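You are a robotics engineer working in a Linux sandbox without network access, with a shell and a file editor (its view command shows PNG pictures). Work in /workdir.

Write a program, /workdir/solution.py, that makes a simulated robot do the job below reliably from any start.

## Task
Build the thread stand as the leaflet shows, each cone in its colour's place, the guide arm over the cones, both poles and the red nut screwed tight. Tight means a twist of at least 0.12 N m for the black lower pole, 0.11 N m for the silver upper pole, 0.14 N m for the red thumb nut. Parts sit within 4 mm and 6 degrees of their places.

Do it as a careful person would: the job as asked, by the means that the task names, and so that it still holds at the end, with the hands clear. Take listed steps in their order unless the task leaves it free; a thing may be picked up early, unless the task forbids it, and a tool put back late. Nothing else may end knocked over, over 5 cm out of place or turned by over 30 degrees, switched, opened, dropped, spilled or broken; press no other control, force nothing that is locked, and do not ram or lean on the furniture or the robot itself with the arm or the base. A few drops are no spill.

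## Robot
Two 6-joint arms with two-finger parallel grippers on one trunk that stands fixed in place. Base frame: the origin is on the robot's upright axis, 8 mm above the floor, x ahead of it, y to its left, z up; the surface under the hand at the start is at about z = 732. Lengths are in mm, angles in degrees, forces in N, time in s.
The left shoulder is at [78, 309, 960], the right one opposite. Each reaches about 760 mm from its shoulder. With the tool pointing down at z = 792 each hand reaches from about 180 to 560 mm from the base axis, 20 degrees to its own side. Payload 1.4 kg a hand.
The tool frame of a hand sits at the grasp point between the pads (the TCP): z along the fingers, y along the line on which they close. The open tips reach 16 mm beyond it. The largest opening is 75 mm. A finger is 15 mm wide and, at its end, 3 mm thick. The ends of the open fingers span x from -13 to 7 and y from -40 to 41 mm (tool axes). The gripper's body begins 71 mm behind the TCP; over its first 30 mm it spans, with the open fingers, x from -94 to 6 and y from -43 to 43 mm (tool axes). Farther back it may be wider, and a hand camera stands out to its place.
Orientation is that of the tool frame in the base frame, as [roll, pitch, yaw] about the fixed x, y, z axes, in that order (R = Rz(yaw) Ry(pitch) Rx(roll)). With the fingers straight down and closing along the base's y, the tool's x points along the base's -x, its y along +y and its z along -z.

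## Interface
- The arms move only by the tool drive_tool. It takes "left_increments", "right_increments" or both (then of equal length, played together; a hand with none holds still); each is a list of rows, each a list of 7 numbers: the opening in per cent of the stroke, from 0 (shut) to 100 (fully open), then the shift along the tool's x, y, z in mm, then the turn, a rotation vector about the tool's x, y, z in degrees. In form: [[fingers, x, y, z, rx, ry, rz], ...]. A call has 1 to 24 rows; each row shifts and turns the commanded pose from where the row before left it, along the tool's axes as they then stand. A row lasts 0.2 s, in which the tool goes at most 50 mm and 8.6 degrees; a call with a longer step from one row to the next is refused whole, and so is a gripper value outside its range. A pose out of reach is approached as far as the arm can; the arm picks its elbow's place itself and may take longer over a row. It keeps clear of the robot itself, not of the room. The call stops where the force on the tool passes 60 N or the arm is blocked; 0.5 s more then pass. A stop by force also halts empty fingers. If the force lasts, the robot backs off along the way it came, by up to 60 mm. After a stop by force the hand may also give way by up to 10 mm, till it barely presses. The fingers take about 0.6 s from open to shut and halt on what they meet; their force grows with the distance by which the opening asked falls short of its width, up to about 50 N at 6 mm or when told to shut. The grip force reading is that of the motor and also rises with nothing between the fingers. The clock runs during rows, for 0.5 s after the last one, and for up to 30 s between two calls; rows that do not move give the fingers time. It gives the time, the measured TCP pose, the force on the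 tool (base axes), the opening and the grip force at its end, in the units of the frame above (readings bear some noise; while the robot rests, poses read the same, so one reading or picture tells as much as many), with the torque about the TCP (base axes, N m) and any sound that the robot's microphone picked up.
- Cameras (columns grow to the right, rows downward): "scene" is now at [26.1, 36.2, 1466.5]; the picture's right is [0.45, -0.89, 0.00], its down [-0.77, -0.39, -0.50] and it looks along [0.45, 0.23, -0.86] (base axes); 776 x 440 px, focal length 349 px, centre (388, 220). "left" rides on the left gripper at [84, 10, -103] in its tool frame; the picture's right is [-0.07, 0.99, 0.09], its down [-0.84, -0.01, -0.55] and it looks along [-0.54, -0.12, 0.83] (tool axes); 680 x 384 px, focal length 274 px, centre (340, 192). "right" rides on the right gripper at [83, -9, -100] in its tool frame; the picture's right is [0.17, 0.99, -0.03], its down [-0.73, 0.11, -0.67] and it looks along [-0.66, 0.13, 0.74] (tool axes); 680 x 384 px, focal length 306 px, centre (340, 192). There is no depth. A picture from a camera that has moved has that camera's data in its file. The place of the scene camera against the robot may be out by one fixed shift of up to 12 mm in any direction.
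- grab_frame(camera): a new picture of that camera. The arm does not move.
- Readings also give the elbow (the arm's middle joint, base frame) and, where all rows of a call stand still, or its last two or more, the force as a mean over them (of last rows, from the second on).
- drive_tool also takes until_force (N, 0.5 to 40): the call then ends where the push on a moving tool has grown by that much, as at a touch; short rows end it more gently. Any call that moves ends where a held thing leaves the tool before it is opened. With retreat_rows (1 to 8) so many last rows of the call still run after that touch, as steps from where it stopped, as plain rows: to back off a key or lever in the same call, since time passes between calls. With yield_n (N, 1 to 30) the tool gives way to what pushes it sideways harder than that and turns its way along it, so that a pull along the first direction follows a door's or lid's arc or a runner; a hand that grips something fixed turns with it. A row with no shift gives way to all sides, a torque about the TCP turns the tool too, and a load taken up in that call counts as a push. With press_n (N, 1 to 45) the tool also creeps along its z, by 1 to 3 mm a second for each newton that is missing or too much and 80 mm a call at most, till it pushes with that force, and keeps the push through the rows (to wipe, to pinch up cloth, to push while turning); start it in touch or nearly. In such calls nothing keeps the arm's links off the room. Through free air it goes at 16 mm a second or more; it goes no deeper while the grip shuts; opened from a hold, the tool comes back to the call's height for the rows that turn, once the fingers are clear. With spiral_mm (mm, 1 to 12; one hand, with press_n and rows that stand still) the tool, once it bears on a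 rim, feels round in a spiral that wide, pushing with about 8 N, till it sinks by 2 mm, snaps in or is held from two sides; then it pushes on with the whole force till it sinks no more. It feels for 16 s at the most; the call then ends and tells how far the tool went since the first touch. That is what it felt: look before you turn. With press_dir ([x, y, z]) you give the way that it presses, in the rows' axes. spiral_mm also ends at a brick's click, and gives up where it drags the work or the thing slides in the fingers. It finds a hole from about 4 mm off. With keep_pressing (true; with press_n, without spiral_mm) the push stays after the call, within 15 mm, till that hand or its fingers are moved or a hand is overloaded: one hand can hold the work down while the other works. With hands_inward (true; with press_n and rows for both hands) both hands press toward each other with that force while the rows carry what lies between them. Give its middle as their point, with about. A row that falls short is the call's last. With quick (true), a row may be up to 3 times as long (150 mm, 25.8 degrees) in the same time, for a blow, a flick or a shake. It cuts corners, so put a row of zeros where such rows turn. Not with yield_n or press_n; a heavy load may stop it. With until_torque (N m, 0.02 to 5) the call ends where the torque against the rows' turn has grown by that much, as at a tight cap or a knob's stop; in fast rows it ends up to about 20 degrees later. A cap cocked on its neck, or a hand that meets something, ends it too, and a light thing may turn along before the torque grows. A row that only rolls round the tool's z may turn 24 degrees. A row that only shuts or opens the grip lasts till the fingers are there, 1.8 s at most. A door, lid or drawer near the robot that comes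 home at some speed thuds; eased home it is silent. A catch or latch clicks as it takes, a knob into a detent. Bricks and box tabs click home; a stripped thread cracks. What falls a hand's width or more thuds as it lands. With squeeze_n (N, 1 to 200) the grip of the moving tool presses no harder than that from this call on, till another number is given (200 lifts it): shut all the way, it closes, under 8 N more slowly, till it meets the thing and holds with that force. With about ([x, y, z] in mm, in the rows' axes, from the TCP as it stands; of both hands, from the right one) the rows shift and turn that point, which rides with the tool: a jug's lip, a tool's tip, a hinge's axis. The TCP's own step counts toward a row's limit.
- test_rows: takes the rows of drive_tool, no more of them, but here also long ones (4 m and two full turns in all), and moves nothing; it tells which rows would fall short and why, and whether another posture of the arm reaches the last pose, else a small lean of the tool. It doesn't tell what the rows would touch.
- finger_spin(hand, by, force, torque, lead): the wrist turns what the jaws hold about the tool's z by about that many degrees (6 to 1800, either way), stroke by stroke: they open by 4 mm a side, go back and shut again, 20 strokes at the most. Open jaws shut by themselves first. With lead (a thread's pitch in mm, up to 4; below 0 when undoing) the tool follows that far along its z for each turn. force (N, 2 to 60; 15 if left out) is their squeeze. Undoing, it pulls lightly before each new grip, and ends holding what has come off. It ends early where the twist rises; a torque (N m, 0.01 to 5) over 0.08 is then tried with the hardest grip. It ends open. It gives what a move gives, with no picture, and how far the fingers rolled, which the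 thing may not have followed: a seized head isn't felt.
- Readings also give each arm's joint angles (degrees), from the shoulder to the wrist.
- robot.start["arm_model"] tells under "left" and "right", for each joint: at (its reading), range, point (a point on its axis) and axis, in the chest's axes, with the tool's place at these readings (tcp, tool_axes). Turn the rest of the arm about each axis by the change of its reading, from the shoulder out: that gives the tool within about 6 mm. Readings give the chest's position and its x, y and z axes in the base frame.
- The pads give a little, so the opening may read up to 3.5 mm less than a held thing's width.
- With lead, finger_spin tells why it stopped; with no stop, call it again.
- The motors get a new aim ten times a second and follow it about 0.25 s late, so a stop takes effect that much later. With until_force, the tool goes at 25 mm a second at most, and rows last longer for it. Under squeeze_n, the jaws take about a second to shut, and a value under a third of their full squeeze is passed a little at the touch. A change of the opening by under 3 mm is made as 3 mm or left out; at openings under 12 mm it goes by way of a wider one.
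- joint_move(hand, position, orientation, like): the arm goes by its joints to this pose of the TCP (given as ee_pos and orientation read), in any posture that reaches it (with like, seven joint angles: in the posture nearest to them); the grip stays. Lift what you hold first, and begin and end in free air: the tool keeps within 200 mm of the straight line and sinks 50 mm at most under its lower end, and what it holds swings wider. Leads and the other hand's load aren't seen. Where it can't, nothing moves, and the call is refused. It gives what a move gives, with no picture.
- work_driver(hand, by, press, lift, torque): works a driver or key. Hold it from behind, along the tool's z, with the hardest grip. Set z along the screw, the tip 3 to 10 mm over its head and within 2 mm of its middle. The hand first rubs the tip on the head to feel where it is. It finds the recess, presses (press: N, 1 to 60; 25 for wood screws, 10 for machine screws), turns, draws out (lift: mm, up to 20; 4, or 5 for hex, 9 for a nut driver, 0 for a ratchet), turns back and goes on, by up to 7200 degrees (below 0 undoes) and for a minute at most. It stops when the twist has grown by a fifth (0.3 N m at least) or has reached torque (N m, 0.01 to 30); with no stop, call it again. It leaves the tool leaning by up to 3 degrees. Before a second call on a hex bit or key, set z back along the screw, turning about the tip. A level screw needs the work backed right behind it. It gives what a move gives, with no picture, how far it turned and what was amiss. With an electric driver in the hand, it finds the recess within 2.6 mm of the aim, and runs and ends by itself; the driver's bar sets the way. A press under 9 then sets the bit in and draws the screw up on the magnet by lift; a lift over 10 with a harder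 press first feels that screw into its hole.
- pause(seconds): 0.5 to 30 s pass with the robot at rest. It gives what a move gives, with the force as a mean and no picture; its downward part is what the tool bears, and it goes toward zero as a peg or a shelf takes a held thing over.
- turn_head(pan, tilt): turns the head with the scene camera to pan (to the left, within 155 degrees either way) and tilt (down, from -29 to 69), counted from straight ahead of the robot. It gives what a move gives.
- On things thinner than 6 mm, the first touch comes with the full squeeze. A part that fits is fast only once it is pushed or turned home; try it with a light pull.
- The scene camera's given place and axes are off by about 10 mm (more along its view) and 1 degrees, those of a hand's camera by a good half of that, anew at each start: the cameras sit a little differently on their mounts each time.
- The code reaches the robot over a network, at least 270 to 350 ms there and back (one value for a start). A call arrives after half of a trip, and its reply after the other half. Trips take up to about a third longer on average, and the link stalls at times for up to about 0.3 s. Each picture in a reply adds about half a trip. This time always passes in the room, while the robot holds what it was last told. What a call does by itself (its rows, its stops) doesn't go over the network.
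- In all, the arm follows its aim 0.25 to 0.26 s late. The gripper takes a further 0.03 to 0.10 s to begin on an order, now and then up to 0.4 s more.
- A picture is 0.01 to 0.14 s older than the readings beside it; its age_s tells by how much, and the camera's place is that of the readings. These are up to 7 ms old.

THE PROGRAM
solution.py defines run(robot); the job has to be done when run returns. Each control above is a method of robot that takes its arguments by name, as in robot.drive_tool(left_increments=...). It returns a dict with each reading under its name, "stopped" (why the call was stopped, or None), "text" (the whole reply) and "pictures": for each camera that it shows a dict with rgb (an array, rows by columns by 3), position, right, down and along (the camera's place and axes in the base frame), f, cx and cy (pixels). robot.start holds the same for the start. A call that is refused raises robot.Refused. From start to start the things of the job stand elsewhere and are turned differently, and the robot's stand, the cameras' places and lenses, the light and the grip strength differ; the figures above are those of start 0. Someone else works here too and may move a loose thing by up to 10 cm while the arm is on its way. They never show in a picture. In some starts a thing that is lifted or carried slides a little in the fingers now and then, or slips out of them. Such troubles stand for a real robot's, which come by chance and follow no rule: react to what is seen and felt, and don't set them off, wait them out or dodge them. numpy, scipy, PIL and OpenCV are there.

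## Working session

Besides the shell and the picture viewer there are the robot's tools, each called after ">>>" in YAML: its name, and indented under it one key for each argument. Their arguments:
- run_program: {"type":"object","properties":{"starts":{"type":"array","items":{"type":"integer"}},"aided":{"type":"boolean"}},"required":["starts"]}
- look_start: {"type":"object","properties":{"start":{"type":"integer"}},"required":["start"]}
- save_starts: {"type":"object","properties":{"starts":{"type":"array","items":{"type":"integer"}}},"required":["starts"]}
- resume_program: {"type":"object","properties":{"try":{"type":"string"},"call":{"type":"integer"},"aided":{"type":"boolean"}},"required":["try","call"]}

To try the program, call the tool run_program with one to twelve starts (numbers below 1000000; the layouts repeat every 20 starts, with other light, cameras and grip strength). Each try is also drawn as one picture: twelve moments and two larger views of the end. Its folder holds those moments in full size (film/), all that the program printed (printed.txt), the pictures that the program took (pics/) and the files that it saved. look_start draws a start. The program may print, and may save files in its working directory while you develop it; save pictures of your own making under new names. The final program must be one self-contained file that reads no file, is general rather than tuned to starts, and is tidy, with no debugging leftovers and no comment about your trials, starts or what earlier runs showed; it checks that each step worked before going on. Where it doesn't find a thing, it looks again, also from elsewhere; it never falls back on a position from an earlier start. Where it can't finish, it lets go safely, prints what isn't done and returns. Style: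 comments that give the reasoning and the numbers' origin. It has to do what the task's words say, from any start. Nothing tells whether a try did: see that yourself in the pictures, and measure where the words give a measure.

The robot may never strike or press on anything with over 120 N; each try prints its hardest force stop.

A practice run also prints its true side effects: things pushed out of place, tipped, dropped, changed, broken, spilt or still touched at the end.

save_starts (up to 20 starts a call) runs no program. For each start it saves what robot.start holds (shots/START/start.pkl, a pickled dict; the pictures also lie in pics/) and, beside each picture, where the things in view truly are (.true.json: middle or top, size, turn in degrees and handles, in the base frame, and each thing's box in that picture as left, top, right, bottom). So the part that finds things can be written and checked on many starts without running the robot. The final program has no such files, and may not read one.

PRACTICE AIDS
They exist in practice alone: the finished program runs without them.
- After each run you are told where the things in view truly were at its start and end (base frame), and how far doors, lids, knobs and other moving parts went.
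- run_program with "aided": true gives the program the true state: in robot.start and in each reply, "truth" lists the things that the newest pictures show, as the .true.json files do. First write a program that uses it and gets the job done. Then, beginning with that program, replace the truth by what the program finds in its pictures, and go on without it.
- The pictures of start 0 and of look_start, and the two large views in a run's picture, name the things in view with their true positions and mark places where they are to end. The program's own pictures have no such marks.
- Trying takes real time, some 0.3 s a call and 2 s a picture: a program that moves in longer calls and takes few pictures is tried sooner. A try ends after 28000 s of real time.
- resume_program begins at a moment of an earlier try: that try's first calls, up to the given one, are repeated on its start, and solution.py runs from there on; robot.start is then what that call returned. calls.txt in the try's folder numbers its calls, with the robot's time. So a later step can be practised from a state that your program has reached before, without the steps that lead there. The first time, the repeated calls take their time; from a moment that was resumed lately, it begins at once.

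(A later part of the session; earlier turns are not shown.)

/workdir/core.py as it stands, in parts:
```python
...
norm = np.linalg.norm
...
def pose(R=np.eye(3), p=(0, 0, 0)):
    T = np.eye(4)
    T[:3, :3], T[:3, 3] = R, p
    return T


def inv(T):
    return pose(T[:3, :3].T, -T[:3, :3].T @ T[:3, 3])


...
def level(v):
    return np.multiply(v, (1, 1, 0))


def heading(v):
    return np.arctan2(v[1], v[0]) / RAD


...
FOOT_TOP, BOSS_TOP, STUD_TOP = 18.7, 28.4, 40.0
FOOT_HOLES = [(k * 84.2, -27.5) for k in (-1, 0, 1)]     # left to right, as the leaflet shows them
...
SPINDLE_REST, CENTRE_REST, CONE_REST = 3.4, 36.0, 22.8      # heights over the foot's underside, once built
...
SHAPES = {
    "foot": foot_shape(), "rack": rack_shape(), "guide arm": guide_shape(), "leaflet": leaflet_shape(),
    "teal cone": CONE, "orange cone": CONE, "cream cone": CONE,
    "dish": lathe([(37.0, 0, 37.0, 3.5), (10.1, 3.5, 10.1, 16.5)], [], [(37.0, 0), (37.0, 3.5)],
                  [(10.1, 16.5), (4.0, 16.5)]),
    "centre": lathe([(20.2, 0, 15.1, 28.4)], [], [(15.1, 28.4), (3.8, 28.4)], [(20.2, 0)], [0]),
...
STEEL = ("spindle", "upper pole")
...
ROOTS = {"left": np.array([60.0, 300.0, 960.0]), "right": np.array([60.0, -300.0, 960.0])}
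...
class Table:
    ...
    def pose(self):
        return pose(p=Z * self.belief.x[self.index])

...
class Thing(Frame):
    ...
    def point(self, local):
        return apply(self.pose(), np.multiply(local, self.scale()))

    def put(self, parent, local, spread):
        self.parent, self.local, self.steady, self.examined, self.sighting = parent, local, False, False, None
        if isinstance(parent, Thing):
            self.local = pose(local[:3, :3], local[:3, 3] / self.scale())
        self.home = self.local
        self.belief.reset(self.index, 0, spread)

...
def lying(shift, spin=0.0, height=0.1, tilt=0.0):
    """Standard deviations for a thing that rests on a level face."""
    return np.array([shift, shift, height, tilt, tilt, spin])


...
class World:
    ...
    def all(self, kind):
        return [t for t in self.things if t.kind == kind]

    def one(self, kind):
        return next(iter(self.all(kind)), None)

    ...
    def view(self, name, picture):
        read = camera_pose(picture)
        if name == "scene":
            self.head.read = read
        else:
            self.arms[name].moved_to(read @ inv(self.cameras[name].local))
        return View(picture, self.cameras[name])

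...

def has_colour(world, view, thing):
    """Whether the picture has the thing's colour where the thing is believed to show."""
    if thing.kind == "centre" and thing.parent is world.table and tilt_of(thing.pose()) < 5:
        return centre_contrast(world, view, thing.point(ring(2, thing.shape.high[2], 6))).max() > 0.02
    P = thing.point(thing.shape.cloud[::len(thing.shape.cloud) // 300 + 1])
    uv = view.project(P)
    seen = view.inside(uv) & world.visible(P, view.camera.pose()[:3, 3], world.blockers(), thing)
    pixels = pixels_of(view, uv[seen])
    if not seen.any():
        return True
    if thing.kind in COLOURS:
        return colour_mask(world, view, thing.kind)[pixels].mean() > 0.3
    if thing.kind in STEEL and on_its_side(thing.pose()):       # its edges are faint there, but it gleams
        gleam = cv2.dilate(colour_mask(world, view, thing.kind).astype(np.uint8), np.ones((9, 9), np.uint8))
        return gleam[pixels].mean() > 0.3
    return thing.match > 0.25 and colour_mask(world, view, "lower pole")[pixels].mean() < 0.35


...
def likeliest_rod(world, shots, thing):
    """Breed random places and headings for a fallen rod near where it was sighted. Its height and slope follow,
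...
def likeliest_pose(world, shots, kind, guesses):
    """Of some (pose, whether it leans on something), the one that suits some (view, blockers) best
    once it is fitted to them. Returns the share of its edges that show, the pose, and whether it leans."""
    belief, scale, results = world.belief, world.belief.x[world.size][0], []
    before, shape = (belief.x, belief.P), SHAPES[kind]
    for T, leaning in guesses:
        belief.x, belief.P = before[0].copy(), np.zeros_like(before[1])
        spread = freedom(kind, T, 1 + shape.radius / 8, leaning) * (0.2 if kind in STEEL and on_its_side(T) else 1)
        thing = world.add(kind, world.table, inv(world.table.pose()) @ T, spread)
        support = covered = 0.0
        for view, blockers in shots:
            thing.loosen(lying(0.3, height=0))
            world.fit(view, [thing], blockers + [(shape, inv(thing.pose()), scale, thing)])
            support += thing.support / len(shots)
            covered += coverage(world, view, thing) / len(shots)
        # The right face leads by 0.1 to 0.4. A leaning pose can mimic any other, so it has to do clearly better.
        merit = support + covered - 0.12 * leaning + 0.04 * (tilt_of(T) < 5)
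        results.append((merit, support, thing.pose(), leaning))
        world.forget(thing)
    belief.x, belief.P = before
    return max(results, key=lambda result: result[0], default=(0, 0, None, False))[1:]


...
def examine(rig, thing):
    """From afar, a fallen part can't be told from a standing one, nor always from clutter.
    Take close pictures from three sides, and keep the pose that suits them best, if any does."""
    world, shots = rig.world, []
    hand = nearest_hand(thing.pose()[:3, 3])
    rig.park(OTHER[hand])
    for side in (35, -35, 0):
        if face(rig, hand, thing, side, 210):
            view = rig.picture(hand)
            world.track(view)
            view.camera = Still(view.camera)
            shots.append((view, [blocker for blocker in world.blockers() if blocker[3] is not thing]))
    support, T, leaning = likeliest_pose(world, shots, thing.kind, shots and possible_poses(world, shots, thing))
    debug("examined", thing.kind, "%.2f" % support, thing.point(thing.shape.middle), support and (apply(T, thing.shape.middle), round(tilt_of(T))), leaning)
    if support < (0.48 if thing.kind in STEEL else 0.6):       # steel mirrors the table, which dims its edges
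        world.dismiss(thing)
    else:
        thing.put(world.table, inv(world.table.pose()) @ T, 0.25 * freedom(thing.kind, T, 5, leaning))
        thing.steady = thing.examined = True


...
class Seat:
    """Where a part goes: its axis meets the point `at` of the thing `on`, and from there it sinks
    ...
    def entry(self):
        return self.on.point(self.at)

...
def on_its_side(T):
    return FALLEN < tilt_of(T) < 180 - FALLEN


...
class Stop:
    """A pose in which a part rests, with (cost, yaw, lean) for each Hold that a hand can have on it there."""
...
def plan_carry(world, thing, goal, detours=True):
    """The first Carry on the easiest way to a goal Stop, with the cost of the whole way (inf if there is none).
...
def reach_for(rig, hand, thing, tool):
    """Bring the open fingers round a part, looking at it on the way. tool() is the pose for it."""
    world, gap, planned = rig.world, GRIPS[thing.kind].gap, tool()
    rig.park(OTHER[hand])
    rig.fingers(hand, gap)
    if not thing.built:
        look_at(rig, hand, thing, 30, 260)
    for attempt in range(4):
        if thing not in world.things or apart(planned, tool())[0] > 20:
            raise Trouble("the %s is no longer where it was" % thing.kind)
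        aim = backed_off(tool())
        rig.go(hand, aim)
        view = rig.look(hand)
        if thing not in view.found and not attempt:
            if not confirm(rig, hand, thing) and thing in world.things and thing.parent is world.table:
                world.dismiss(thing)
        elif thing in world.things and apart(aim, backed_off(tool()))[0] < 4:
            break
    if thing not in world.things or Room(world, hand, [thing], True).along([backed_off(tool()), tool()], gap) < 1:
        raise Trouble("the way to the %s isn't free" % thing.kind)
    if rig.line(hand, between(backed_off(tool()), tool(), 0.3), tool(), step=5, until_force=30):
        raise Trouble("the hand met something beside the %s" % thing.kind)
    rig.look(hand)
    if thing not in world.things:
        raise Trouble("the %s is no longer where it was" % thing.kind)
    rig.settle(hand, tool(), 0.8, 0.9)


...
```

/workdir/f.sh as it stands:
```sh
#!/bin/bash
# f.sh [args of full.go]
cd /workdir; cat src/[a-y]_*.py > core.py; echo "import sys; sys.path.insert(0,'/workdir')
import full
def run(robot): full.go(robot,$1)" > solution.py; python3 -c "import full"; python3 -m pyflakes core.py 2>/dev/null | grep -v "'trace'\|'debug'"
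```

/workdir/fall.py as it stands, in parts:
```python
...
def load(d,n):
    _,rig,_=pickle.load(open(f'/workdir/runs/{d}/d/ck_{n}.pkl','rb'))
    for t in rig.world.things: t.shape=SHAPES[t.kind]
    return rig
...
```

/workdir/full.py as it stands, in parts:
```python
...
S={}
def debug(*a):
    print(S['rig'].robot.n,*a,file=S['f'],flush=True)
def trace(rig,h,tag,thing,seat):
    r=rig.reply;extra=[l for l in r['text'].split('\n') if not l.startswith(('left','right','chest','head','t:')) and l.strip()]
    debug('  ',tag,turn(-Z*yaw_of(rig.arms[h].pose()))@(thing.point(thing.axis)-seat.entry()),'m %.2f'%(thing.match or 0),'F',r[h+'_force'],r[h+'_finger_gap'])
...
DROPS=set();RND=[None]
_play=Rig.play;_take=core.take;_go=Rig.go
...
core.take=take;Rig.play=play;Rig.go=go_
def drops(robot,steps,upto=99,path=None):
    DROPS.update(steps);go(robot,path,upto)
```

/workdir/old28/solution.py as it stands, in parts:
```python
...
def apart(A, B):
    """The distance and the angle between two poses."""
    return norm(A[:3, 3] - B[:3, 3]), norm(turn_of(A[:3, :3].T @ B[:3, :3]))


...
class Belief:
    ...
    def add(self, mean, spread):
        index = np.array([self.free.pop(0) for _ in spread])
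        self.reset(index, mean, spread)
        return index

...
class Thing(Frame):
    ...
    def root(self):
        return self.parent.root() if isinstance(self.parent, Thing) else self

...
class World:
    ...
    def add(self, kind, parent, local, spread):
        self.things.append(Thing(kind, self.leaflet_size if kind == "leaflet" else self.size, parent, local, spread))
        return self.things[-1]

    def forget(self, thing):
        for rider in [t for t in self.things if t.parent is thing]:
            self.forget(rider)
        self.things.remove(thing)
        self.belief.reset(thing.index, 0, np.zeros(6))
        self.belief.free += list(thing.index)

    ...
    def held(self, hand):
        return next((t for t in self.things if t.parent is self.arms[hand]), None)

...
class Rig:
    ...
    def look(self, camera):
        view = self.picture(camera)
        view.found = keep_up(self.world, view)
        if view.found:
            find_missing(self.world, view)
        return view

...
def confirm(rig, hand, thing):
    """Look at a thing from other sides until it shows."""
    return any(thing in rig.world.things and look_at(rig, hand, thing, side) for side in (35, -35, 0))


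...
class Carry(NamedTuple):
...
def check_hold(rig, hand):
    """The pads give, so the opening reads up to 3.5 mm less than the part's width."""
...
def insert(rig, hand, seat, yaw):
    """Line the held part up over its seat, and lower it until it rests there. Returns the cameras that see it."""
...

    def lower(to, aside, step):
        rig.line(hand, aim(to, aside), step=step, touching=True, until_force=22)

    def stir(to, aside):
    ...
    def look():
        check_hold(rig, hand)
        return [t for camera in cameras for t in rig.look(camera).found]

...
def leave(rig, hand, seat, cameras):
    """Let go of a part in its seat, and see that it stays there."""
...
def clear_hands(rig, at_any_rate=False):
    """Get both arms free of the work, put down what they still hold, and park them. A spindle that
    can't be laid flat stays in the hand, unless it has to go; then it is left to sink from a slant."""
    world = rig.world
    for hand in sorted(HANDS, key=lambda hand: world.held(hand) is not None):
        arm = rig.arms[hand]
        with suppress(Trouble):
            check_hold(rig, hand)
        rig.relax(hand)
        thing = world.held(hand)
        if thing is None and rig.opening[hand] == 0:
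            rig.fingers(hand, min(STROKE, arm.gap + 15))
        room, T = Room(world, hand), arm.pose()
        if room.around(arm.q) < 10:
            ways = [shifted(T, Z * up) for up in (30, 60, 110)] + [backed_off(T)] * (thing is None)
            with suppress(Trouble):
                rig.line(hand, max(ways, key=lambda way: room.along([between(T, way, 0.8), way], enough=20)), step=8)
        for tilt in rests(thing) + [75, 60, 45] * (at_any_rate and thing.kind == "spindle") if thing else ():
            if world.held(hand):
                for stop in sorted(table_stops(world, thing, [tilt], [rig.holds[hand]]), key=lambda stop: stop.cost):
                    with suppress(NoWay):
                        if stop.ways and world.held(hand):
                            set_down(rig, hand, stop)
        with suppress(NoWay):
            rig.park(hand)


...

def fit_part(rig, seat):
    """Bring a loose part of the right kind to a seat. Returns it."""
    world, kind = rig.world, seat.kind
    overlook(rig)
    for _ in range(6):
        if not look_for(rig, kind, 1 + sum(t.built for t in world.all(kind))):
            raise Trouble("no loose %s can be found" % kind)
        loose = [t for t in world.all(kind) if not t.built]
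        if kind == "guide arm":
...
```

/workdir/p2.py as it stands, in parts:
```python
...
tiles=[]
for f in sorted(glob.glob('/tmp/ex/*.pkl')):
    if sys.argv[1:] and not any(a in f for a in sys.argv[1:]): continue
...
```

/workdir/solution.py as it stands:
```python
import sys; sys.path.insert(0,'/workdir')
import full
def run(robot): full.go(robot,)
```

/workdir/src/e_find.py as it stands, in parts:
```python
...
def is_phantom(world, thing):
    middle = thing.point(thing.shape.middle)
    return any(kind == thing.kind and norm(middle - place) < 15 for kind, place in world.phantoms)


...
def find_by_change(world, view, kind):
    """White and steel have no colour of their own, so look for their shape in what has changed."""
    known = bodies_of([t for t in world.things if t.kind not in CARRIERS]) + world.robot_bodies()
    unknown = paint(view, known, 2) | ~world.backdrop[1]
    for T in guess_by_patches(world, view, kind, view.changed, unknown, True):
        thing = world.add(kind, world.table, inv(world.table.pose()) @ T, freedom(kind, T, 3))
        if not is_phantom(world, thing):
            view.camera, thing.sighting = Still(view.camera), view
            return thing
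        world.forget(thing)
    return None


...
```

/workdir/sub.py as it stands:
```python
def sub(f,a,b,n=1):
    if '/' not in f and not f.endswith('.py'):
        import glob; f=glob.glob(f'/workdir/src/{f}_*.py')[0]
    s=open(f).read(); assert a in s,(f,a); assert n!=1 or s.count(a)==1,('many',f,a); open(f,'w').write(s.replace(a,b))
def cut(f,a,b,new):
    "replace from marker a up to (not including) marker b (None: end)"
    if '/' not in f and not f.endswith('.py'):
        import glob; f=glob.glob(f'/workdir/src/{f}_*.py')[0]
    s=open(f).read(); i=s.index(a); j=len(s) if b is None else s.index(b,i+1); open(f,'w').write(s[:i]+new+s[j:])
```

```bash
cd /workdir && python3 - <<'E'
from sub import *
sub('g','''    if support < (0.48 if thing.kind in STEEL else 0.6):       # steel mirrors the table, which dims its edges''','''    if support < (0.38 if support and is_fallen_rod(thing.kind, T) else 0.48 if thing.kind in STEEL else 0.6):''')
sub('e','''    if thing.kind in STEEL and on_its_side(thing.pose()):       # its edges are faint there, but it gleams''','''    if is_fallen_rod(thing.kind, thing.pose()):''')
sub('e','''(0.2 if kind in STEEL and on_its_side(T) else 1)''','''(0.2 if is_fallen_rod(kind, T) else 1)''')
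sub('e','''def has_colour(world''','''def is_fallen_rod(kind, T):
    """A steel rod that lies flat mirrors the table. Its edges are faint then, but it gleams."""
    return kind in STEEL and on_its_side(T)


def has_colour(world''')
sub('i','''        if thing not in view.found and not attempt:''','''        if thing not in view.found and not attempt and not is_fallen_rod(thing.kind, thing.pose()):''')
E
./f.sh; sed -n '/^class Room/,/^class Rig/p' src/f_motion.py | head -75; cat > p3.py <<'E'
import sys;sys.path[:0]=['/workdir']
import core,glob
from dv import *
core.debug=lambda *a:None
for f in sorted(glob.glob('/tmp/ex/*.pkl'))[int(sys.argv[1])::2]:
    w,shots,t=pickle.load(open(f,'rb'))
    for x in w.things: x.shape=SHAPES[x.kind]
    m,T=core.likeliest_rod(w,shots,t)
    t.put(w.table,inv(w.table.pose())@T,lying(1));foot=w.one('foot')
    seats=[Seat("spindle", foot, (*at, FOOT_TOP), FOOT_TOP - SPINDLE_REST) for at in FOOT_HOLES]
    seats=[s for s in sorted(seats, key=lambda seat: -min(norm(seat.entry() - root) for root in ROOTS.values())) if all(norm(level(s.entry()-x.pose()[:3,3]))>8 for x in w.all('spindle') if x.built)]
    s=seats[0];t0=time.time();goal=Stop(w,t,s.pose(t,s.free),s.free+18);c=plan_carry(w,t,goal)
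    print(f[8:-4],t.point(t.shape.middle).round(),round(heading(T[:3,2])),'%.0f'%c.cost,len(c.source.ways),c.hold and c.hold[:4],c.target is goal,'%.0fs'%(time.time()-t0),flush=True)
E
(OMP_NUM_THREADS=1 python3 p3.py 0 > /tmp/a.log 2>&1 & OMP_NUM_THREADS=1 python3 p3.py 1 > /tmp/b.log 2>&1; wait); sort /tmp/a.log /tmp/b.log
```

```text
class Room:
    """All that one arm has to keep clear of, as points, frozen at this moment."""

    def __init__(self, world, hand, without=(), close_work=False, reserved=()):
        """For close work the other arm is taken to be out of the way, and the fingers, which then move
        slowly and under the camera, need a third of the clearance. reserved: more bodies to avoid."""
        self.world, self.hand, self.arm, self.close_work = world, hand, world.arms[hand], close_work
        things = [t for t in world.things if t not in without and t.root().parent is not self.arm]
        # A thing that is missed may still be where it was, until it is found again.
        missed = [body for kind, body in world.missed.items() if len(world.all(kind)) < KIT[kind] and not close_work]
        bodies = [*bodies_of(things), *missed, *reserved, *world.robot_bodies([] if close_work else [OTHER[hand]])]
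        self.points = np.vstack([apply(T, shape.cloud * scale) for shape, T, scale in bodies])
        self.squares, self.floor = (self.points ** 2).sum(1), world.table_z() + world.unseen_height
        held = world.held(hand)
        self.load = [] if held is None or held in without else [(held.shape, held.relative(), held.scale())]

    def clearance(self, bodies, enough=60.0):
        """The least distance of some bodies from the room, or enough if it is more."""
        for shape, T, scale in bodies:
            middle = apply(T, shape.middle * scale)
            enough = min(enough, (shape.cloud @ T[2, :3]).min() * scale + T[2, 3] - self.floor)
            reach = shape.radius * scale + max(enough, 0)
            P = self.points[self.squares - self.points @ (2 * middle) < reach ** 2 - middle @ middle]
            P = apply(inv(T), P) / scale
            P = P[((P > shape.low - max(enough, 0)) & (P < shape.high + max(enough, 0))).all(1)]
            if len(P):
                enough = min(enough, shape.distance(P).min() * scale)
        return enough

    def around(self, q, gap=None, enough=60.0):
        """The clearance of the arm and its load at these joint angles."""
        bodies = self.world.arm_bodies(self.hand, q, gap)[:-1]
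        tool = bodies[2][1]
        if self.close_work:
            enough, bodies = 3 * self.clearance(bodies[:2], enough / 3), bodies[2:]
        return self.clearance(bodies + [(shape, tool @ T, scale) for shape, T, scale in self.load], enough)

    def along(self, poses, gap=None, enough=60.0):
        """The least clearance on straight lines through some tool poses; -99 if out of reach."""
        for A, B in zip(poses, poses[1:]):
            for share in np.linspace(0, 1, int(max(apart(A, B)) / 12) + 2):
                q = self.arm.solve(between(A, B, share))
                if joint_room(q) < 0:
                    return -99.0
                enough = self.around(q, gap, enough)
                if enough < 0:
                    return enough
        return enough

    def route(self, start, goal, margin):
        """Joint angles to pass on the way, found by growing a tree from both ends, or None.
        The margin that is asked grows from what there is at the ends."""
        ends = [(self.arm.pose(q)[:3, 3], min(0.7 * c, c - 1.5)) for q in (start, goal) for c in [self.around(q)]]
        random, trees = np.random.default_rng(0), [[[start]], [[goal]]]

        def spare(q):
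            at = self.arm.pose(q)[:3, 3]
            return self.around(q) - min(margin, *(least + 0.007 * margin * norm(at - end) for end, least in ends))

        def passable(a, b):
            length, done = np.abs(b - a) @ LEVERS, 0.0
            while done < length:
                more = spare(a + (b - a) * done / length)
                if more < 0:
                    return False
                done += more + 10
            return True

        def anywhere(wild):
            """Between the ends, with the shoulder leaning back, which lifts the hand and draws it in."""
            via = start + (goal - start) * np.clip(random.uniform(-0.3, 1.3), 0, 1)
            return via + wild * random.uniform(0.2, 1) * random.normal([0, -25, 0, 0, 0, 0], [20, 15, 20, 20, 15, 15])

        def onward(tree):
            """A short way on from a branch, mostly upward; that gets out of narrow places."""
441_286 [537. 103. 758.] -93 214 11 ('left', 85, 11, 126) False 8s
441_356 [479.   1. 741.] -41 201 69 ('left', 60, 11, 108) False 8s
442_305 [488.  80. 758.] -90 200 38 ('left', 85, 11, 126) False 7s
442_378 [ 537. -120.  761.] -46 213 21 ('left', 60, 11, 138) False 8s
442_428 [314.   4. 740.] -49 83 107 ('right', 60, 11, 54) True 4s
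443_376 [652. 112. 768.] -94 inf 0 None True 1s
443_457 [536. 101. 750.] -58 224 21 ('left', 60, 11, 108) False 7s
444_314 [ 624. -187.  750.] 63 227 14 ('right', 60, 11, 126) False 8s
444_487 [ 351. -148.  750.] 8 66 75 ('right', 60, 11, 66) True 3s
448_501 [ 794. -135.  745.] 57 inf 0 None True 2s
448_564 [ 448. -106.  765.] -25 123 65 ('right', 60, 11, 72) True 8s
450_443 [483.  44. 749.] -40 219 25 ('left', 60, 11, 102) False 8s
451_283 [464. -82. 749.] 44 233 24 ('right', 60, 11, 90) False 7s
451_346 [ 475. -141.  751.] 106 81 86 ('right', 60, 11, 66) True 4s
451_356 [ 475. -138.  749.] 104 130 68 ('right', 60, 11, 72) True 8s
451_360 [ 468. -167.  757.] 102 251 7 ('left', 25, 11, -48) False 8s
451_398 [372.  31. 749.] -39 82 102 ('right', 60, 11, 66) True 4s
452_303 [496.  24. 768.] -100 209 31 ('right', 85, 11, -78) False 7s
452_338 [308. -37. 748.] 44 82 106 ('right', 85, 11, 78) True 3s
452_406 [486.  72. 768.] -59 370 3 ('left', 25, 11, 126) False 5s
452_439 [414.   5. 748.] -39 216 54 ('left', 85, 11, 96) False 6s
```

```bash
cd /workdir && sed -n '/    def add(/,/    def miss/p' src/d_world.py; sed -n '/^class Thing/,/^class [A-Z]/p' src/c_kin.py | head -60; sed -n '/^class Rig/,$p' src/f_motion.py
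```

```text
    def add(self, kind, parent, local, spread):
        self.things.append(Thing(kind, self.leaflet_size if kind == "leaflet" else self.size, parent, local, spread))
        return self.things[-1]

    def forget(self, thing):
        for rider in [t for t in self.things if t.parent is thing]:
            self.forget(rider)
        self.things.remove(thing)
        self.belief.reset(thing.index, 0, np.zeros(6))
        self.belief.free += list(thing.index)

    def miss(self, thing):
class Thing(Frame):
    """A part of the kit: on the table, on another part or in a hand."""

    def __init__(self, kind, size, parent, local, spread):
        super().__init__(parent, local, spread)
        self.kind, self.shape, self.size = kind, SHAPES[kind], size
        self.axis = np.array([*{"guide arm": GUIDE_HUB, "foot": FOOT_STUD}.get(kind, (0, 0)), 0.0])     # where it mates
        self.shown = 0.0        # share of its edges that the last picture should have shown
        self.match = None       # share of those that it did show; None if out of sight
        self.support = 0.0      # the same with its faint edges counted in
        self.steady = False     # a hand's camera has seen it since it last moved
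        self.examined = False   # and the face that it rests on has been checked
        self.sighting = None    # the head's picture in which it turned up
        self.built = False
        self.home = local       # where it was last put, on its parent
        self.twist = None       # N m to which it has been screwed tight

    def scale(self):
        return self.belief.x[self.size][0]

    def relative(self):
        T = super().relative()
        if isinstance(self.parent, Thing):
            T[:3, 3] *= self.scale()
        return T

    def root(self):
        return self.parent.root() if isinstance(self.parent, Thing) else self

    def point(self, local):
        return apply(self.pose(), np.multiply(local, self.scale()))

    def put(self, parent, local, spread):
        self.parent, self.local, self.steady, self.examined, self.sighting = parent, local, False, False, None
        if isinstance(parent, Thing):
            self.local = pose(local[:3, :3], local[:3, 3] / self.scale())
        self.home = self.local
        self.belief.reset(self.index, 0, spread)

    def loosen(self, spread):
        self.belief.loosen(self.index, spread)

    def absorb(self):
        """Take the filter's correction into the pose, so that the next one is small again."""
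        self.local = nudged(self.local, self.belief.x[self.index])
        self.belief.x[self.index] = 0

    def doubt(self, pivot, shift, tilt):
        """Independent errors of the pose, as columns: shifts, and turns about a pivot in the parent's frame."""
        errors = np.diag(np.r_[shift, tilt].astype(float))
        errors[:3, 3:] = np.cross(np.diag(tilt) * RAD, self.relative()[:3, 3] - pivot).T
        return errors

    def leeway(self):
        """How it may have moved unnoticed. In a hand it slides down or pivots between the pads;
        on a pin or in a hole it rocks. The guide arm swings and droops, but keeps its height, as a tight part does."""
        if isinstance(self.parent, Arm):
            slide = np.r_[3 * self.parent.pose()[2, :3], 0, 0, 0]
            return np.c_[self.doubt(Z * 8, (1.2, 0.2, 1.2), (0.5, 4, 0.5)), slide]
        if isinstance(self.parent, Thing):
class Rig:
    """The robot's controls, with every reply and picture passed on to the world."""

    def __init__(self, robot):
        self.robot, self.reply, self.world = robot, robot.start, World(robot.start)
        self.arms = self.world.arms
        self.opening = {hand: arm.gap for hand, arm in self.arms.items()}       # as last asked, in mm
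        self.aims, self.holds = {}, {}

    def call(self, control, **arguments):
        try:
            self.reply = getattr(self.robot, control)(**arguments)
        except self.robot.Refused as refusal:
            raise Trouble("%s was refused: %s" % (control, refusal))
        for hand, arm in self.arms.items():
            arm.moved_to(read_pose(self.reply, hand))
            arm.gap = self.reply[hand + "_finger_gap"]
        return self.reply["stopped"]

    def picture(self, camera):
        return self.world.view(camera, self.robot.grab_frame(camera=camera)["pictures"][camera])

    def look(self, camera):
        view = self.picture(camera)
        view.found = keep_up(self.world, view)
        if view.found:
            find_missing(self.world, view)
        return view

    def rows(self, hand, angles):
        """The rows that lead through a series of joint readings."""
        poses, opening = [link_frames(hand, q)[6] for q in angles], min(100.0, 100 * self.opening[hand] / STROKE)
        steps = [inv(A) @ B for A, B in zip(poses, poses[1:])]
        return np.round([[opening, *step[:3, 3], *turn_of(step[:3, :3])] for step in steps], 3).tolist()

    def play(self, hand, rows, **options):
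        for first in range(0, len(rows), 24):
            if self.call("drive_tool", **{hand + "_increments": rows[first:first + 24]}, **options):
                break
        return self.reply["stopped"]

    def go(self, hand, T):
        """Take the tool to a pose by a free way. A narrow one is taken at half the speed, so as not to cut corners."""
        arm = self.arms[hand]
        goal = arm.solve(T)
        if joint_room(goal) < -2:
            raise NoWay("out of the %s arm's reach" % hand)
        room = Room(self.world, hand)
        for pace in (1.0, 0.5):
            path = room.route(arm.q, goal, 22 * pace)
            if path:
                break
        else:
            raise NoWay("no free way for the %s arm" % hand)
        angles = [self.aims.pop(hand, arm.q), arm.q]
        for a, b in zip(path, path[1:]):
            fine = [link_frames(hand, q)[6] for q in np.linspace(a, b, 9)]
            steps = 8 / pace * max(np.max(np.divide(apart(A, B), (40, 8))) for A, B in zip(fine, fine[1:]))
            angles += list(np.linspace(a, b, int(steps) + 2)[1:])
        if self.play(hand, self.rows(hand, angles)):
            raise Trouble("the %s arm was stopped: %s" % (hand, self.reply["stopped"]))

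    def line(self, hand, *goals, step=12.0, touching=False, **options):
        """Take the tool straight through some poses, step mm in a row. Returns why it was stopped, if it was.
        The soft arm presses with about 1.3 N for each mm that its aim lies beyond what it touches, so with
        touching that aim is remembered, and the next move begins by taking it back."""
        arm = self.arms[hand]
        angles = [self.aims.get(hand, arm.solve(arm.pose()))]
        for A, B in zip((arm.pose(angles[0]), *goals), goals):
            count = int(np.max(np.divide(apart(A, B), (step, min(1.5 * step, 7.5))))) + 1
            angles += [arm.solve(between(A, B, share)) for share in np.linspace(0, 1, count + 1)[1:]]
        if min(map(joint_room, angles[1:])) < min(-3, joint_room(arm.q) - 1):
            raise Trouble("out of the %s arm's reach" % hand)
        if self.aims.pop(hand, None) is not None or touching:
            arm.strain()
        if not self.play(hand, self.rows(hand, angles), **options) and touching:
            self.aims[hand] = angles[-1]
        return self.reply["stopped"]

    def relax(self, hand):
        """Stop pressing, or the hand would spring forward as it lets go."""
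        if hand in self.aims:
            self.line(hand, self.arms[hand].pose())

    def settle(self, hand, T, within=0.7, height=1.2):
        """Friction leaves the tool about a millimetre off its command, and a joint that breaks
        free overshoots, so add a part of what is missing until it is close, sideways and in height."""
        for _ in range(8):
            now = self.arms[hand].pose()
            if norm((T[:3, 3] - now[:3, 3]) / (within, within, height)) < 1 and apart(now, T)[1] < 1:
                break
            if self.line(hand, between(now, T, 0.7)):
                raise Trouble("the %s hand is blocked" % hand)

    def fingers(self, hand, opening, **options):
        self.opening[hand] = opening
        self.play(hand, [[min(100.0, 100 * opening / STROKE), 0, 0, 0, 0, 0, 0]], **options)
        return self.arms[hand].gap

    def park(self, hand):
        if apart(self.arms[hand].pose(), PARKED[hand])[0] > 60:
            self.go(hand, PARKED[hand])

    def viewpoint(self, hand, point, yaw, pitch, distance):
        """The tool pose from which the hand's camera has a point well in its picture."""
        R = tool_turn(yaw, pitch)
        return pose(R, point - R @ (self.world.cameras[hand].relative()[:3, 3] + distance * SIGHT))
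```

```bash
cd /workdir && python3 - <<'E'
from sub import *
sub('j','''        thing = world.held(hand)
        leave(rig, hand, seat, insert(rig, hand, seat, goal.ways[rig.holds[hand]][1]))
        return thing
''','''        return seat_part(rig, hand, seat, goal.ways[rig.holds[hand]][1])
''')
sub('j','''def fit_part(rig, seat):''','''def seat_part(rig, hand, seat, yaw):
    """Put the held part into its seat, and return it. One that slips out right over the seat may drop in by itself."""
    world, thing, parent = rig.world, rig.world.held(hand), seat.on.root()
    try:
        cameras = insert(rig, hand, seat, yaw)
    except Trouble:
        with suppress(Trouble):
            check_hold(rig, hand)
        if thing not in world.things and norm(level(rig.arms[hand].pose()[:3, 3] - seat.entry())) < 25:
            thing = world.add(seat.kind, parent, np.eye(4), np.zeros(6))
            thing.put(parent, inv(parent.pose()) @ seat.pose(thing, seat.free), lying(0.5, height=1, tilt=1))
            thing.built = True
            clear_hands(rig)
            if confirm(rig, hand, thing) and thing.match > 0.7 and has_colour(world, rig.look(hand), thing):
                return thing
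            world.forget(thing)
        raise
    leave(rig, hand, seat, cameras)
    return thing


def fit_part(rig, seat):''')
sub('i','''    def lower(to, aside, step):
''','''    def lower(to, aside, step):
        check_hold(rig, hand)
''')
sub('e','''        if not is_phantom(world, thing):
            view.camera, thing.sighting''','''        # A dropped rod rolls by up to 30 cm; a change much farther off is something else.
        if not is_phantom(world, thing) and (kind not in world.missed or apart(T, world.missed[kind][1])[0] < 450):
            view.camera, thing.sighting''')
sub('g','''    if support < (0.38 if support and is_fallen_rod(thing.kind, T) else 0.48 if thing.kind in STEEL else 0.6):''','''    if not support or support < (0.38 if is_fallen_rod(thing.kind, T) else 0.48 if thing.kind in STEEL else 0.6):''')
sub('full.py','''def drops(robot,steps,upto=99,path=None):
    DROPS.update(steps);''','''HOVER=set()
def trace2(rig,h,tag,thing,seat):
    trace(rig,h,tag,thing,seat)
    if tag=='hover' and S['i']-1 in HOVER:
        HOVER.discard(S['i']-1);o=min(100,rig.arms[h].gap/0.75+20)
        _play(rig,h,[[o]+[0]*6]*3);_play(rig,h,[[0]*7]);debug('!! DROP at hover',thing.kind,rig.arms[h].gap)
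core.trace=trace2
def drops(robot,steps,upto=99,path=None,hover=()):
    HOVER.update(hover);DROPS.update(steps);''')
E
./f.sh; sed -i 's/full.go(robot,)/full.drops(robot,(6,7,8,10,13,16),18,hover=(4,9,12,15))/' solution.py; cat solution.py; rm -rf runs/029* runs/031*
```

```text
import sys; sys.path.insert(0,'/workdir')
import full
def run(robot): full.drops(robot,(6,7,8,10,13,16),18,hover=(4,9,12,15))
```

>>> run_program:
  starts: [461,462,463,464,468,470,471,472]
  aided: true

```text
start 461: the program ran to its end; ended at 584 s after 292 calls; force stops 0; side effects: none; picture: runs/033_start461/film.png
truly, at the start (base frame, mm): steel spindle middle [485.0, -87.0, 792.0], turned -9.0 degrees; black cone dish middle [287.0, 704.0, 741.0], turned -115.0 degrees; white cone centre middle [353.0, 371.0, 747.0], turned 149.0 degrees; teal thread cone middle [276.0, 382.0, 784.0], turned -53.0 degrees; steel spindle middle [505.0, -130.0, 792.0], turned 1.0 degrees; black cone dish middle [494.0, 706.0, 741.0], turned 12.0 degrees; white cone centre middle [666.0, 202.0, 747.0], turned -164.0 degrees; cream thread cone middle [464.0, 428.0, 784.0], turned 108.0 degrees; steel spindle middle [524.0, -173.0, 792.0], turned 74.0 degrees; black cone dish middle [469.0, 583.0, 741.0], turned -77.0 degrees; white cone centre middle [268.0, 522.0, 747.0], turned 1.0 degrees; orange thread cone middle [324.0, 460.0, 784.0], turned 92.0 degrees; green guide arm middle [329.0, 194.0, 742.0], turned 90.0 degrees; pink thread eyelet middle [591.0, 38.0, 739.0], turned -14.0 degrees; pink thread eyelet middle [369.0, 13.0, 739.0], turned -57.0 degrees; pink thread eyelet middle [316.0, -72.0, 739.0], turned -15.0 degrees
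truly, at the end (base frame, mm): steel spindle middle [485.0, -87.0, 792.0], turned -9.0 degrees; black cone dish middle [287.0, 704.0, 741.0], turned -115.0 degrees; white cone centre middle [353.0, 371.0, 747.0], turned 149.0 degrees; teal thread cone middle [276.0, 382.0, 784.0], turned -53.0 degrees; steel spindle middle [505.0, -130.0, 792.0], turned 1.0 degrees; black cone dish middle [494.0, 706.0, 741.0], turned 12.0 degrees; white cone centre middle [646.0, 183.0, 747.0], turned 155.0 degrees; cream thread cone middle [464.0, 428.0, 784.0], turned 108.0 degrees; steel spindle middle [524.0, -173.0, 792.0], turned 74.0 degrees; black cone dish middle [469.0, 583.0, 741.0], turned -77.0 degrees; white cone centre middle [268.0, 522.0, 747.0], turned 1.0 degrees; orange thread cone middle [324.0, 460.0, 784.0], turned 92.0 degrees; green guide arm middle [329.0, 194.0, 742.0], turned 90.0 degrees; pink thread eyelet middle [591.0, 38.0, 739.0], turned -14.0 degrees; pink thread eyelet middle [316.0, -72.0, 739.0], turned -15.0 degrees; black lower pole middle [832.0, 302.0, 744.0], turned 142.0 degrees
failed 5 Trouble('no hand can bring a lower pole to its seat')

start 462: the program ran to its end; ended at 4292 s after 2045 calls; force stops 2, the hardest at 73 N; side effects: none; picture: runs/033_start462/film.png
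truly, at the start (base frame, mm): steel spindle middle [458.0, -99.0, 795.0], turned 79.0 degrees; black cone dish middle [296.0, 652.0, 744.0], turned -101.0 degrees; white cone centre middle [328.0, 338.0, 750.0], turned 179.0 degrees; teal thread cone middle [536.0, 478.0, 788.0], turned -7.0 degrees; steel spindle middle [487.0, -137.0, 795.0], turned -138.0 degrees; black cone dish middle [372.0, 577.0, 744.0], turned -140.0 degrees; white cone centre middle [287.0, 458.0, 750.0], turned -166.0 degrees; cream thread cone middle [444.0, 474.0, 788.0], turned -55.0 degrees; steel spindle middle [515.0, -175.0, 795.0], turned 152.0 degrees; black cone dish middle [570.0, 625.0, 744.0], turned -147.0 degrees; white cone centre middle [437.0, 362.0, 750.0], turned 143.0 degrees; orange thread cone middle [358.0, 433.0, 788.0], turned 54.0 degrees; green guide arm middle [330.0, 166.0, 745.0], turned 66.0 degrees; pink thread eyelet middle [483.0, 9.0, 743.0], turned 62.0 degrees; pink thread eyelet middle [297.0, -67.0, 743.0], turned -42.0 degrees; pink thread eyelet middle [321.0, 245.0, 743.0], turned -85.0 degrees
truly, at the end (base frame, mm): steel spindle middle [479.0, 285.0, 792.0], turned 44.0 degrees; black cone dish middle [479.0, 285.0, 763.0], turned -118.0 degrees; white cone centre middle [450.0, 121.0, 786.0], turned 139.0 degrees; teal thread cone middle [536.0, 478.0, 788.0], turned -7.0 degrees; steel spindle middle [450.0, 121.0, 792.0], turned -111.0 degrees; black cone dish middle [450.0, 122.0, 763.0], turned -179.0 degrees; white cone centre middle [449.0, 120.0, 814.0], turned -171.0 degrees; cream thread cone middle [444.0, 474.0, 788.0], turned -55.0 degrees; steel spindle middle [464.0, 203.0, 792.0], turned -85.0 degrees; black cone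 dish middle [465.0, 203.0, 763.0], turned -146.0 degrees; white cone centre middle [480.0, 285.0, 786.0], turned 175.0 degrees; orange thread cone middle [358.0, 433.0, 788.0], turned 54.0 degrees; green guide arm middle [330.0, 166.0, 745.0], turned 66.0 degrees; pink thread eyelet middle [483.0, 9.0, 743.0], turned 62.0 degrees; pink thread eyelet middle [297.0, -67.0, 743.0], turned -42.0 degrees; pink thread eyelet middle [321.0, 245.0, 743.0], turned -85.0 degrees
failed 15 Trouble('the centre is no longer where it was')

start 463: the program ran to its end; ended at 4735 s after 2265 calls; force stops 0; side effects: none; picture: runs/033_start463/film.png
truly, at the start (base frame, mm): steel spindle middle [514.0, -127.0, 807.0], turned -1.0 degrees; black cone dish middle [262.0, 609.0, 756.0], turned 55.0 degrees; white cone centre middle [393.0, 525.0, 762.0], turned -81.0 degrees; teal thread cone middle [321.0, 345.0, 799.0], turned 104.0 degrees; steel spindle middle [493.0, -170.0, 807.0], turned 146.0 degrees; black cone dish middle [377.0, 673.0, 756.0], turned -75.0 degrees; white cone centre middle [457.0, 595.0, 762.0], turned -127.0 degrees; cream thread cone middle [317.0, 442.0, 799.0], turned -126.0 degrees; steel spindle middle [471.0, -212.0, 807.0], turned -95.0 degrees; black cone dish middle [547.0, 384.0, 756.0], turned -16.0 degrees; white cone centre middle [428.0, 411.0, 762.0], turned 104.0 degrees; orange thread cone middle [595.0, 536.0, 799.0], turned 153.0 degrees; green guide arm middle [338.0, 164.0, 757.0], turned 99.0 degrees; pink thread eyelet middle [451.0, 40.0, 754.0], turned 27.0 degrees; pink thread eyelet middle [488.0, -14.0, 754.0], turned -170.0 degrees; pink thread eyelet middle [396.0, 7.0, 754.0], turned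 136.0 degrees
truly, at the end (base frame, mm): steel spindle middle [488.0, 216.0, 803.0], turned -126.0 degrees; black cone dish middle [593.0, 84.0, 775.0], turned 41.0 degrees; white cone centre middle [597.0, 85.0, 798.0], turned -106.0 degrees; teal thread cone middle [321.0, 345.0, 799.0], turned 104.0 degrees; steel spindle middle [773.0, -26.0, 751.0], turned 133.0 degrees; black cone dish middle [488.0, 215.0, 775.0], turned -79.0 degrees; white cone centre middle [543.0, 151.0, 798.0], turned -31.0 degrees; cream thread cone middle [317.0, 442.0, 799.0], turned -126.0 degrees; steel spindle middle [543.0, 151.0, 803.0], turned -83.0 degrees; black cone dish middle [542.0, 152.0, 775.0], turned -37.0 degrees; white cone centre middle [638.0, 19.0, 766.0], turned 38.0 degrees; orange thread cone middle [595.0, 536.0, 799.0], turned 153.0 degrees; green guide arm middle [338.0, 164.0, 757.0], turned 99.0 degrees; pink thread eyelet middle [451.0, 40.0, 754.0], turned 27.0 degrees; pink thread eyelet middle [488.0, -14.0, 754.0], turned -170.0 degrees; pink thread eyelet middle [396.0, 7.0, 754.0], turned 136.0 degrees
failed 15 Trouble('no hand can bring a centre to its seat')

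start 464: the program ran to its end; ended at 976 s after 513 calls; force stops 0; side effects: stand spindle0 on the floor; stand eye2 on the floor; picture: runs/033_start464/film.png
truly, at the start (base frame, mm): steel spindle middle [399.0, -240.0, 807.0], turned -29.0 degrees; black cone dish middle [308.0, 540.0, 756.0], turned -38.0 degrees; white cone centre middle [299.0, 299.0, 762.0], turned 81.0 degrees; teal thread cone middle [388.0, 320.0, 799.0], turned 150.0 degrees; steel spindle middle [397.0, -287.0, 807.0], turned -129.0 degrees; black cone dish middle [454.0, 442.0, 756.0], turned -139.0 degrees; white cone centre middle [390.0, 222.0, 762.0], turned -140.0 degrees; orange thread cone middle [290.0, 366.0, 799.0], turned -27.0 degrees; steel spindle middle [396.0, -334.0, 807.0], turned 7.0 degrees; black cone dish middle [606.0, 488.0, 756.0], turned -72.0 degrees; white cone centre middle [568.0, 202.0, 762.0], turned 105.0 degrees; cream thread cone middle [577.0, 273.0, 799.0], turned -62.0 degrees; green guide arm middle [258.0, 56.0, 757.0], turned -95.0 degrees; pink thread eyelet middle [257.0, -145.0, 755.0], turned 89.0 degrees; pink thread eyelet middle [305.0, -54.0, 755.0], turned 59.0 degrees; pink thread eyelet middle [533.0, -137.0, 755.0], turned -175.0 degrees
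truly, at the end (base frame, mm): black cone dish middle [308.0, 540.0, 756.0], turned -38.0 degrees; white cone centre middle [299.0, 299.0, 762.0], turned 81.0 degrees; teal thread cone middle [388.0, 320.0, 799.0], turned 150.0 degrees; steel spindle middle [494.0, -51.0, 803.0], turned -93.0 degrees; black cone dish middle [454.0, 442.0, 756.0], turned -139.0 degrees; white cone centre middle [390.0, 222.0, 762.0], turned -140.0 degrees; orange thread cone middle [290.0, 366.0, 799.0], turned -27.0 degrees; steel spindle middle [475.0, 29.0, 803.0], turned 46.0 degrees; black cone dish middle [606.0, 488.0, 756.0], turned -72.0 degrees; white cone centre middle [568.0, 202.0, 762.0], turned 105.0 degrees; cream thread cone middle [577.0, 273.0, 799.0], turned -62.0 degrees; green guide arm middle [258.0, 56.0, 757.0], turned -95.0 degrees; pink thread eyelet middle [257.0, -145.0, 755.0], turned 89.0 degrees; pink thread eyelet middle [305.0, -54.0, 755.0], turned 59.0 degrees; black lower pole middle [545.0, 46.0, 840.0], turned 129.0 degrees; silver upper pole middle [462.0, -282.0, 832.0], turned -41.0 degrees
failed 9 Trouble('no hand can bring a spindle to its seat')

start 468: the program ran to its end; ended at 1201 s after 586 calls; force stops 3, the hardest at 65 N; side effects: none; picture: runs/033_start468/film.png
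truly, at the start (base frame, mm): steel spindle middle [491.0, -155.0, 801.0], turned -53.0 degrees; black cone dish middle [387.0, 592.0, 749.0], turned 113.0 degrees; white cone centre middle [451.0, 470.0, 755.0], turned -3.0 degrees; teal thread cone middle [568.0, 455.0, 793.0], turned 136.0 degrees; steel spindle middle [477.0, -201.0, 801.0], turned -176.0 degrees; black cone dish middle [508.0, 601.0, 749.0], turned -82.0 degrees; white cone centre middle [652.0, 270.0, 755.0], turned -61.0 degrees; cream thread cone middle [342.0, 306.0, 793.0], turned 162.0 degrees; steel spindle middle [463.0, -246.0, 801.0], turned 22.0 degrees; black cone dish middle [636.0, 595.0, 749.0], turned -60.0 degrees; white cone centre middle [637.0, 59.0, 755.0], turned 62.0 degrees; orange thread cone middle [662.0, 384.0, 793.0], turned 20.0 degrees; green guide arm middle [362.0, 162.0, 750.0], turned -95.0 degrees; pink thread eyelet middle [327.0, -244.0, 748.0], turned 72.0 degrees; pink thread eyelet middle [364.0, 119.0, 748.0], turned 176.0 degrees; pink thread eyelet middle [637.0, -78.0, 748.0], turned 64.0 degrees
truly, at the end (base frame, mm): steel spindle middle [491.0, 106.0, 797.0], turned 80.0 degrees; black cone dish middle [387.0, 592.0, 749.0], turned 113.0 degrees; white cone centre middle [451.0, 470.0, 755.0], turned -3.0 degrees; teal thread cone middle [568.0, 455.0, 793.0], turned 136.0 degrees; steel spindle middle [489.0, 23.0, 797.0], turned -160.0 degrees; black cone dish middle [508.0, 601.0, 749.0], turned -82.0 degrees; white cone centre middle [652.0, 270.0, 755.0], turned -61.0 degrees; cream thread cone middle [342.0, 306.0, 793.0], turned 162.0 degrees; steel spindle middle [514.0, -37.0, 745.0], turned 99.0 degrees; black cone dish middle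 [636.0, 595.0, 749.0], turned -60.0 degrees; white cone centre middle [637.0, 59.0, 755.0], turned 62.0 degrees; orange thread cone middle [662.0, 384.0, 793.0], turned 20.0 degrees; green guide arm middle [362.0, 162.0, 750.0], turned -95.0 degrees; pink thread eyelet middle [327.0, -244.0, 748.0], turned 72.0 degrees; pink thread eyelet middle [364.0, 119.0, 748.0], turned 176.0 degrees; black lower pole middle [564.0, 104.0, 835.0], turned -84.0 degrees
failed 9 Trouble('no hand can bring a spindle to its seat')

start 470: the program ran to its end; ended at 2653 s after 1333 calls; force stops 0; side effects: none; picture: runs/033_start470/film.png
truly, at the start (base frame, mm): steel spindle middle [488.0, -85.0, 805.0], turned -149.0 degrees; black cone dish middle [327.0, 501.0, 755.0], turned 88.0 degrees; white cone centre middle [264.0, 381.0, 760.0], turned 169.0 degrees; orange thread cone middle [412.0, 523.0, 798.0], turned 138.0 degrees; steel spindle middle [482.0, -131.0, 805.0], turned 153.0 degrees; black cone dish middle [415.0, 605.0, 755.0], turned 108.0 degrees; white cone centre middle [284.0, 305.0, 760.0], turned -62.0 degrees; teal thread cone middle [518.0, 484.0, 798.0], turned -149.0 degrees; steel spindle middle [475.0, -177.0, 805.0], turned -20.0 degrees; black cone dish middle [512.0, 407.0, 755.0], turned -68.0 degrees; white cone centre middle [374.0, 313.0, 760.0], turned 74.0 degrees; cream thread cone middle [341.0, 375.0, 798.0], turned -52.0 degrees; green guide arm middle [337.0, 121.0, 756.0], turned 89.0 degrees; pink thread eyelet middle [527.0, -17.0, 753.0], turned -84.0 degrees; pink thread eyelet middle [360.0, -140.0, 753.0], turned 2.0 degrees; pink thread eyelet middle [618.0, -217.0, 753.0], turned -119.0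 degrees
truly, at the end (base frame, mm): steel spindle middle [521.0, 147.0, 801.0], turned 65.0 degrees; black cone dish middle [478.0, 219.0, 773.0], turned -47.0 degrees; white cone centre middle [479.0, 220.0, 796.0], turned -84.0 degrees; orange thread cone middle [414.0, 521.0, 798.0], turned 138.0 degrees; steel spindle middle [608.0, -16.0, 750.0], turned -158.0 degrees; black cone dish middle [521.0, 148.0, 773.0], turned 131.0 degrees; white cone centre middle [521.0, 147.0, 796.0], turned -51.0 degrees; teal thread cone middle [518.0, 484.0, 798.0], turned -149.0 degrees; steel spindle middle [478.0, 220.0, 801.0], turned -159.0 degrees; black cone dish middle [566.0, 80.0, 773.0], turned -124.0 degrees; white cone centre middle [463.0, 43.0, 760.0], turned -142.0 degrees; cream thread cone middle [757.0, 125.0, 770.0], turned -67.0 degrees; green guide arm middle [337.0, 121.0, 756.0], turned 89.0 degrees; pink thread eyelet middle [360.0, -140.0, 753.0], turned 2.0 degrees; black lower pole middle [582.0, 186.0, 838.0], turned -13.0 degrees; silver upper pole middle [564.0, -104.0, 830.0], turned -140.0 degrees
failed 16 Trouble('no hand can bring a cream cone to its seat')

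start 471: the program ran to its end; ended at 1988 s after 990 calls; force stops 4, the hardest at 80 N; side effects: stand dish1 is still touched; picture: runs/033_start471/film.png
truly, at the start (base frame, mm): steel spindle middle [326.0, -199.0, 804.0], turned 152.0 degrees; black cone dish middle [226.0, 566.0, 753.0], turned 26.0 degrees; white cone centre middle [279.0, 111.0, 759.0], turned 117.0 degrees; teal thread cone middle [274.0, 391.0, 796.0], turned 11.0 degrees; steel spindle middle [330.0, -246.0, 804.0], turned -99.0 degrees; black cone dish middle [335.0, 510.0, 753.0], turned -88.0 degrees; white cone centre middle [260.0, 232.0, 759.0], turned 179.0 degrees; cream thread cone middle [289.0, 315.0, 796.0], turned -4.0 degrees; steel spindle middle [335.0, -293.0, 804.0], turned -82.0 degrees; black cone dish middle [521.0, 360.0, 753.0], turned -81.0 degrees; white cone centre middle [534.0, 530.0, 759.0], turned -80.0 degrees; orange thread cone middle [359.0, 347.0, 796.0], turned 69.0 degrees; green guide arm middle [290.0, -33.0, 754.0], turned -80.0 degrees; pink thread eyelet middle [439.0, -240.0, 751.0], turned -117.0 degrees; pink thread eyelet middle [236.0, 9.0, 756.0], turned -161.0 degrees; pink thread eyelet middle [567.0, -61.0, 751.0], turned 44.0 degrees
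truly, at the end (base frame, mm): steel spindle middle [478.0, -76.0, 800.0], turned -94.0 degrees; black cone dish middle [478.0, -77.0, 772.0], turned 4.0 degrees; white cone centre middle [279.0, 111.0, 759.0], turned 117.0 degrees; teal thread cone middle [274.0, 391.0, 796.0], turned 11.0 degrees; steel spindle middle [462.0, 88.0, 800.0], turned -28.0 degrees; black cone dish middle [190.0, 558.0, 1016.0], turned -25.0 degrees; white cone centre middle [260.0, 232.0, 759.0], turned 179.0 degrees; cream thread cone middle [289.0, 315.0, 796.0], turned -4.0 degrees; steel spindle middle [470.0, 5.0, 800.0], turned -28.0 degrees; black cone dish middle [521.0, 360.0, 753.0], turned -81.0 degrees; white cone centre middle [534.0, 530.0, 759.0], turned -80.0 degrees; orange thread cone middle [359.0, 347.0, 796.0], turned 69.0 degrees; green guide arm middle [290.0, -33.0, 754.0], turned -80.0 degrees; black lower pole middle [542.0, 12.0, 837.0], turned 167.0 degrees; silver upper pole middle [423.0, -281.0, 829.0], turned -96.0 degrees; red thumb nut middle [282.0, -357.0, 773.0], turned 37.0 degrees
failed 10 Trouble("out of the left arm's reach")

start 472: the program ran to its end; ended at 1867 s after 976 calls; force stops 11, the hardest at 77 N; side effects: stand dish1 is still touched; picture: runs/033_start472/film.png
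truly, at the start (base frame, mm): steel spindle middle [459.0, -92.0, 807.0], turned -145.0 degrees; black cone dish middle [391.0, 454.0, 755.0], turned 149.0 degrees; white cone centre middle [456.0, 615.0, 760.0], turned -30.0 degrees; teal thread cone middle [540.0, 317.0, 800.0], turned 13.0 degrees; steel spindle middle [454.0, -141.0, 807.0], turned -30.0 degrees; black cone dish middle [655.0, 648.0, 755.0], turned -13.0 degrees; white cone centre middle [387.0, 661.0, 760.0], turned -112.0 degrees; cream thread cone middle [365.0, 280.0, 800.0], turned -88.0 degrees; steel spindle middle [450.0, -190.0, 807.0], turned 160.0 degrees; black cone dish middle [634.0, 461.0, 755.0], turned -88.0 degrees; white cone centre middle [636.0, 352.0, 760.0], turned 169.0 degrees; orange thread cone middle [513.0, 498.0, 800.0], turned 30.0 degrees; green guide arm middle [362.0, 143.0, 756.0], turned -81.0 degrees; pink thread eyelet middle [599.0, 49.0, 753.0], turned 89.0 degrees; pink thread eyelet middle [462.0, -295.0, 753.0], turned -40.0 degrees; pink thread eyelet middle [306.0, -233.0, 753.0], turned -104.0 degrees
truly, at the end (base frame, mm): steel spindle middle [486.0, 130.0, 803.0], turned 148.0 degrees; black cone dish middle [478.0, 44.0, 774.0], turned 124.0 degrees; white cone centre middle [456.0, 615.0, 760.0], turned -30.0 degrees; teal thread cone middle [540.0, 317.0, 800.0], turned 13.0 degrees; steel spindle middle [478.0, 44.0, 803.0], turned 35.0 degrees; black cone dish middle [346.0, -304.0, 832.0], turned -110.0 degrees; white cone centre middle [387.0, 661.0, 760.0], turned -112.0 degrees; cream thread cone middle [365.0, 280.0, 800.0], turned -88.0 degrees; steel spindle middle [495.0, 215.0, 803.0], turned 58.0 degrees; black cone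 dish middle [634.0, 461.0, 755.0], turned -88.0 degrees; white cone centre middle [636.0, 352.0, 760.0], turned 169.0 degrees; orange thread cone middle [513.0, 498.0, 800.0], turned 30.0 degrees; green guide arm middle [372.0, 126.0, 756.0], turned -73.0 degrees; pink thread eyelet middle [462.0, -295.0, 753.0], turned -40.0 degrees; black lower pole middle [561.0, 122.0, 842.0], turned -112.0 degrees; silver upper pole middle [520.0, -188.0, 775.0], turned -130.0 degrees
failed 10 Trouble("out of the left arm's reach")
```

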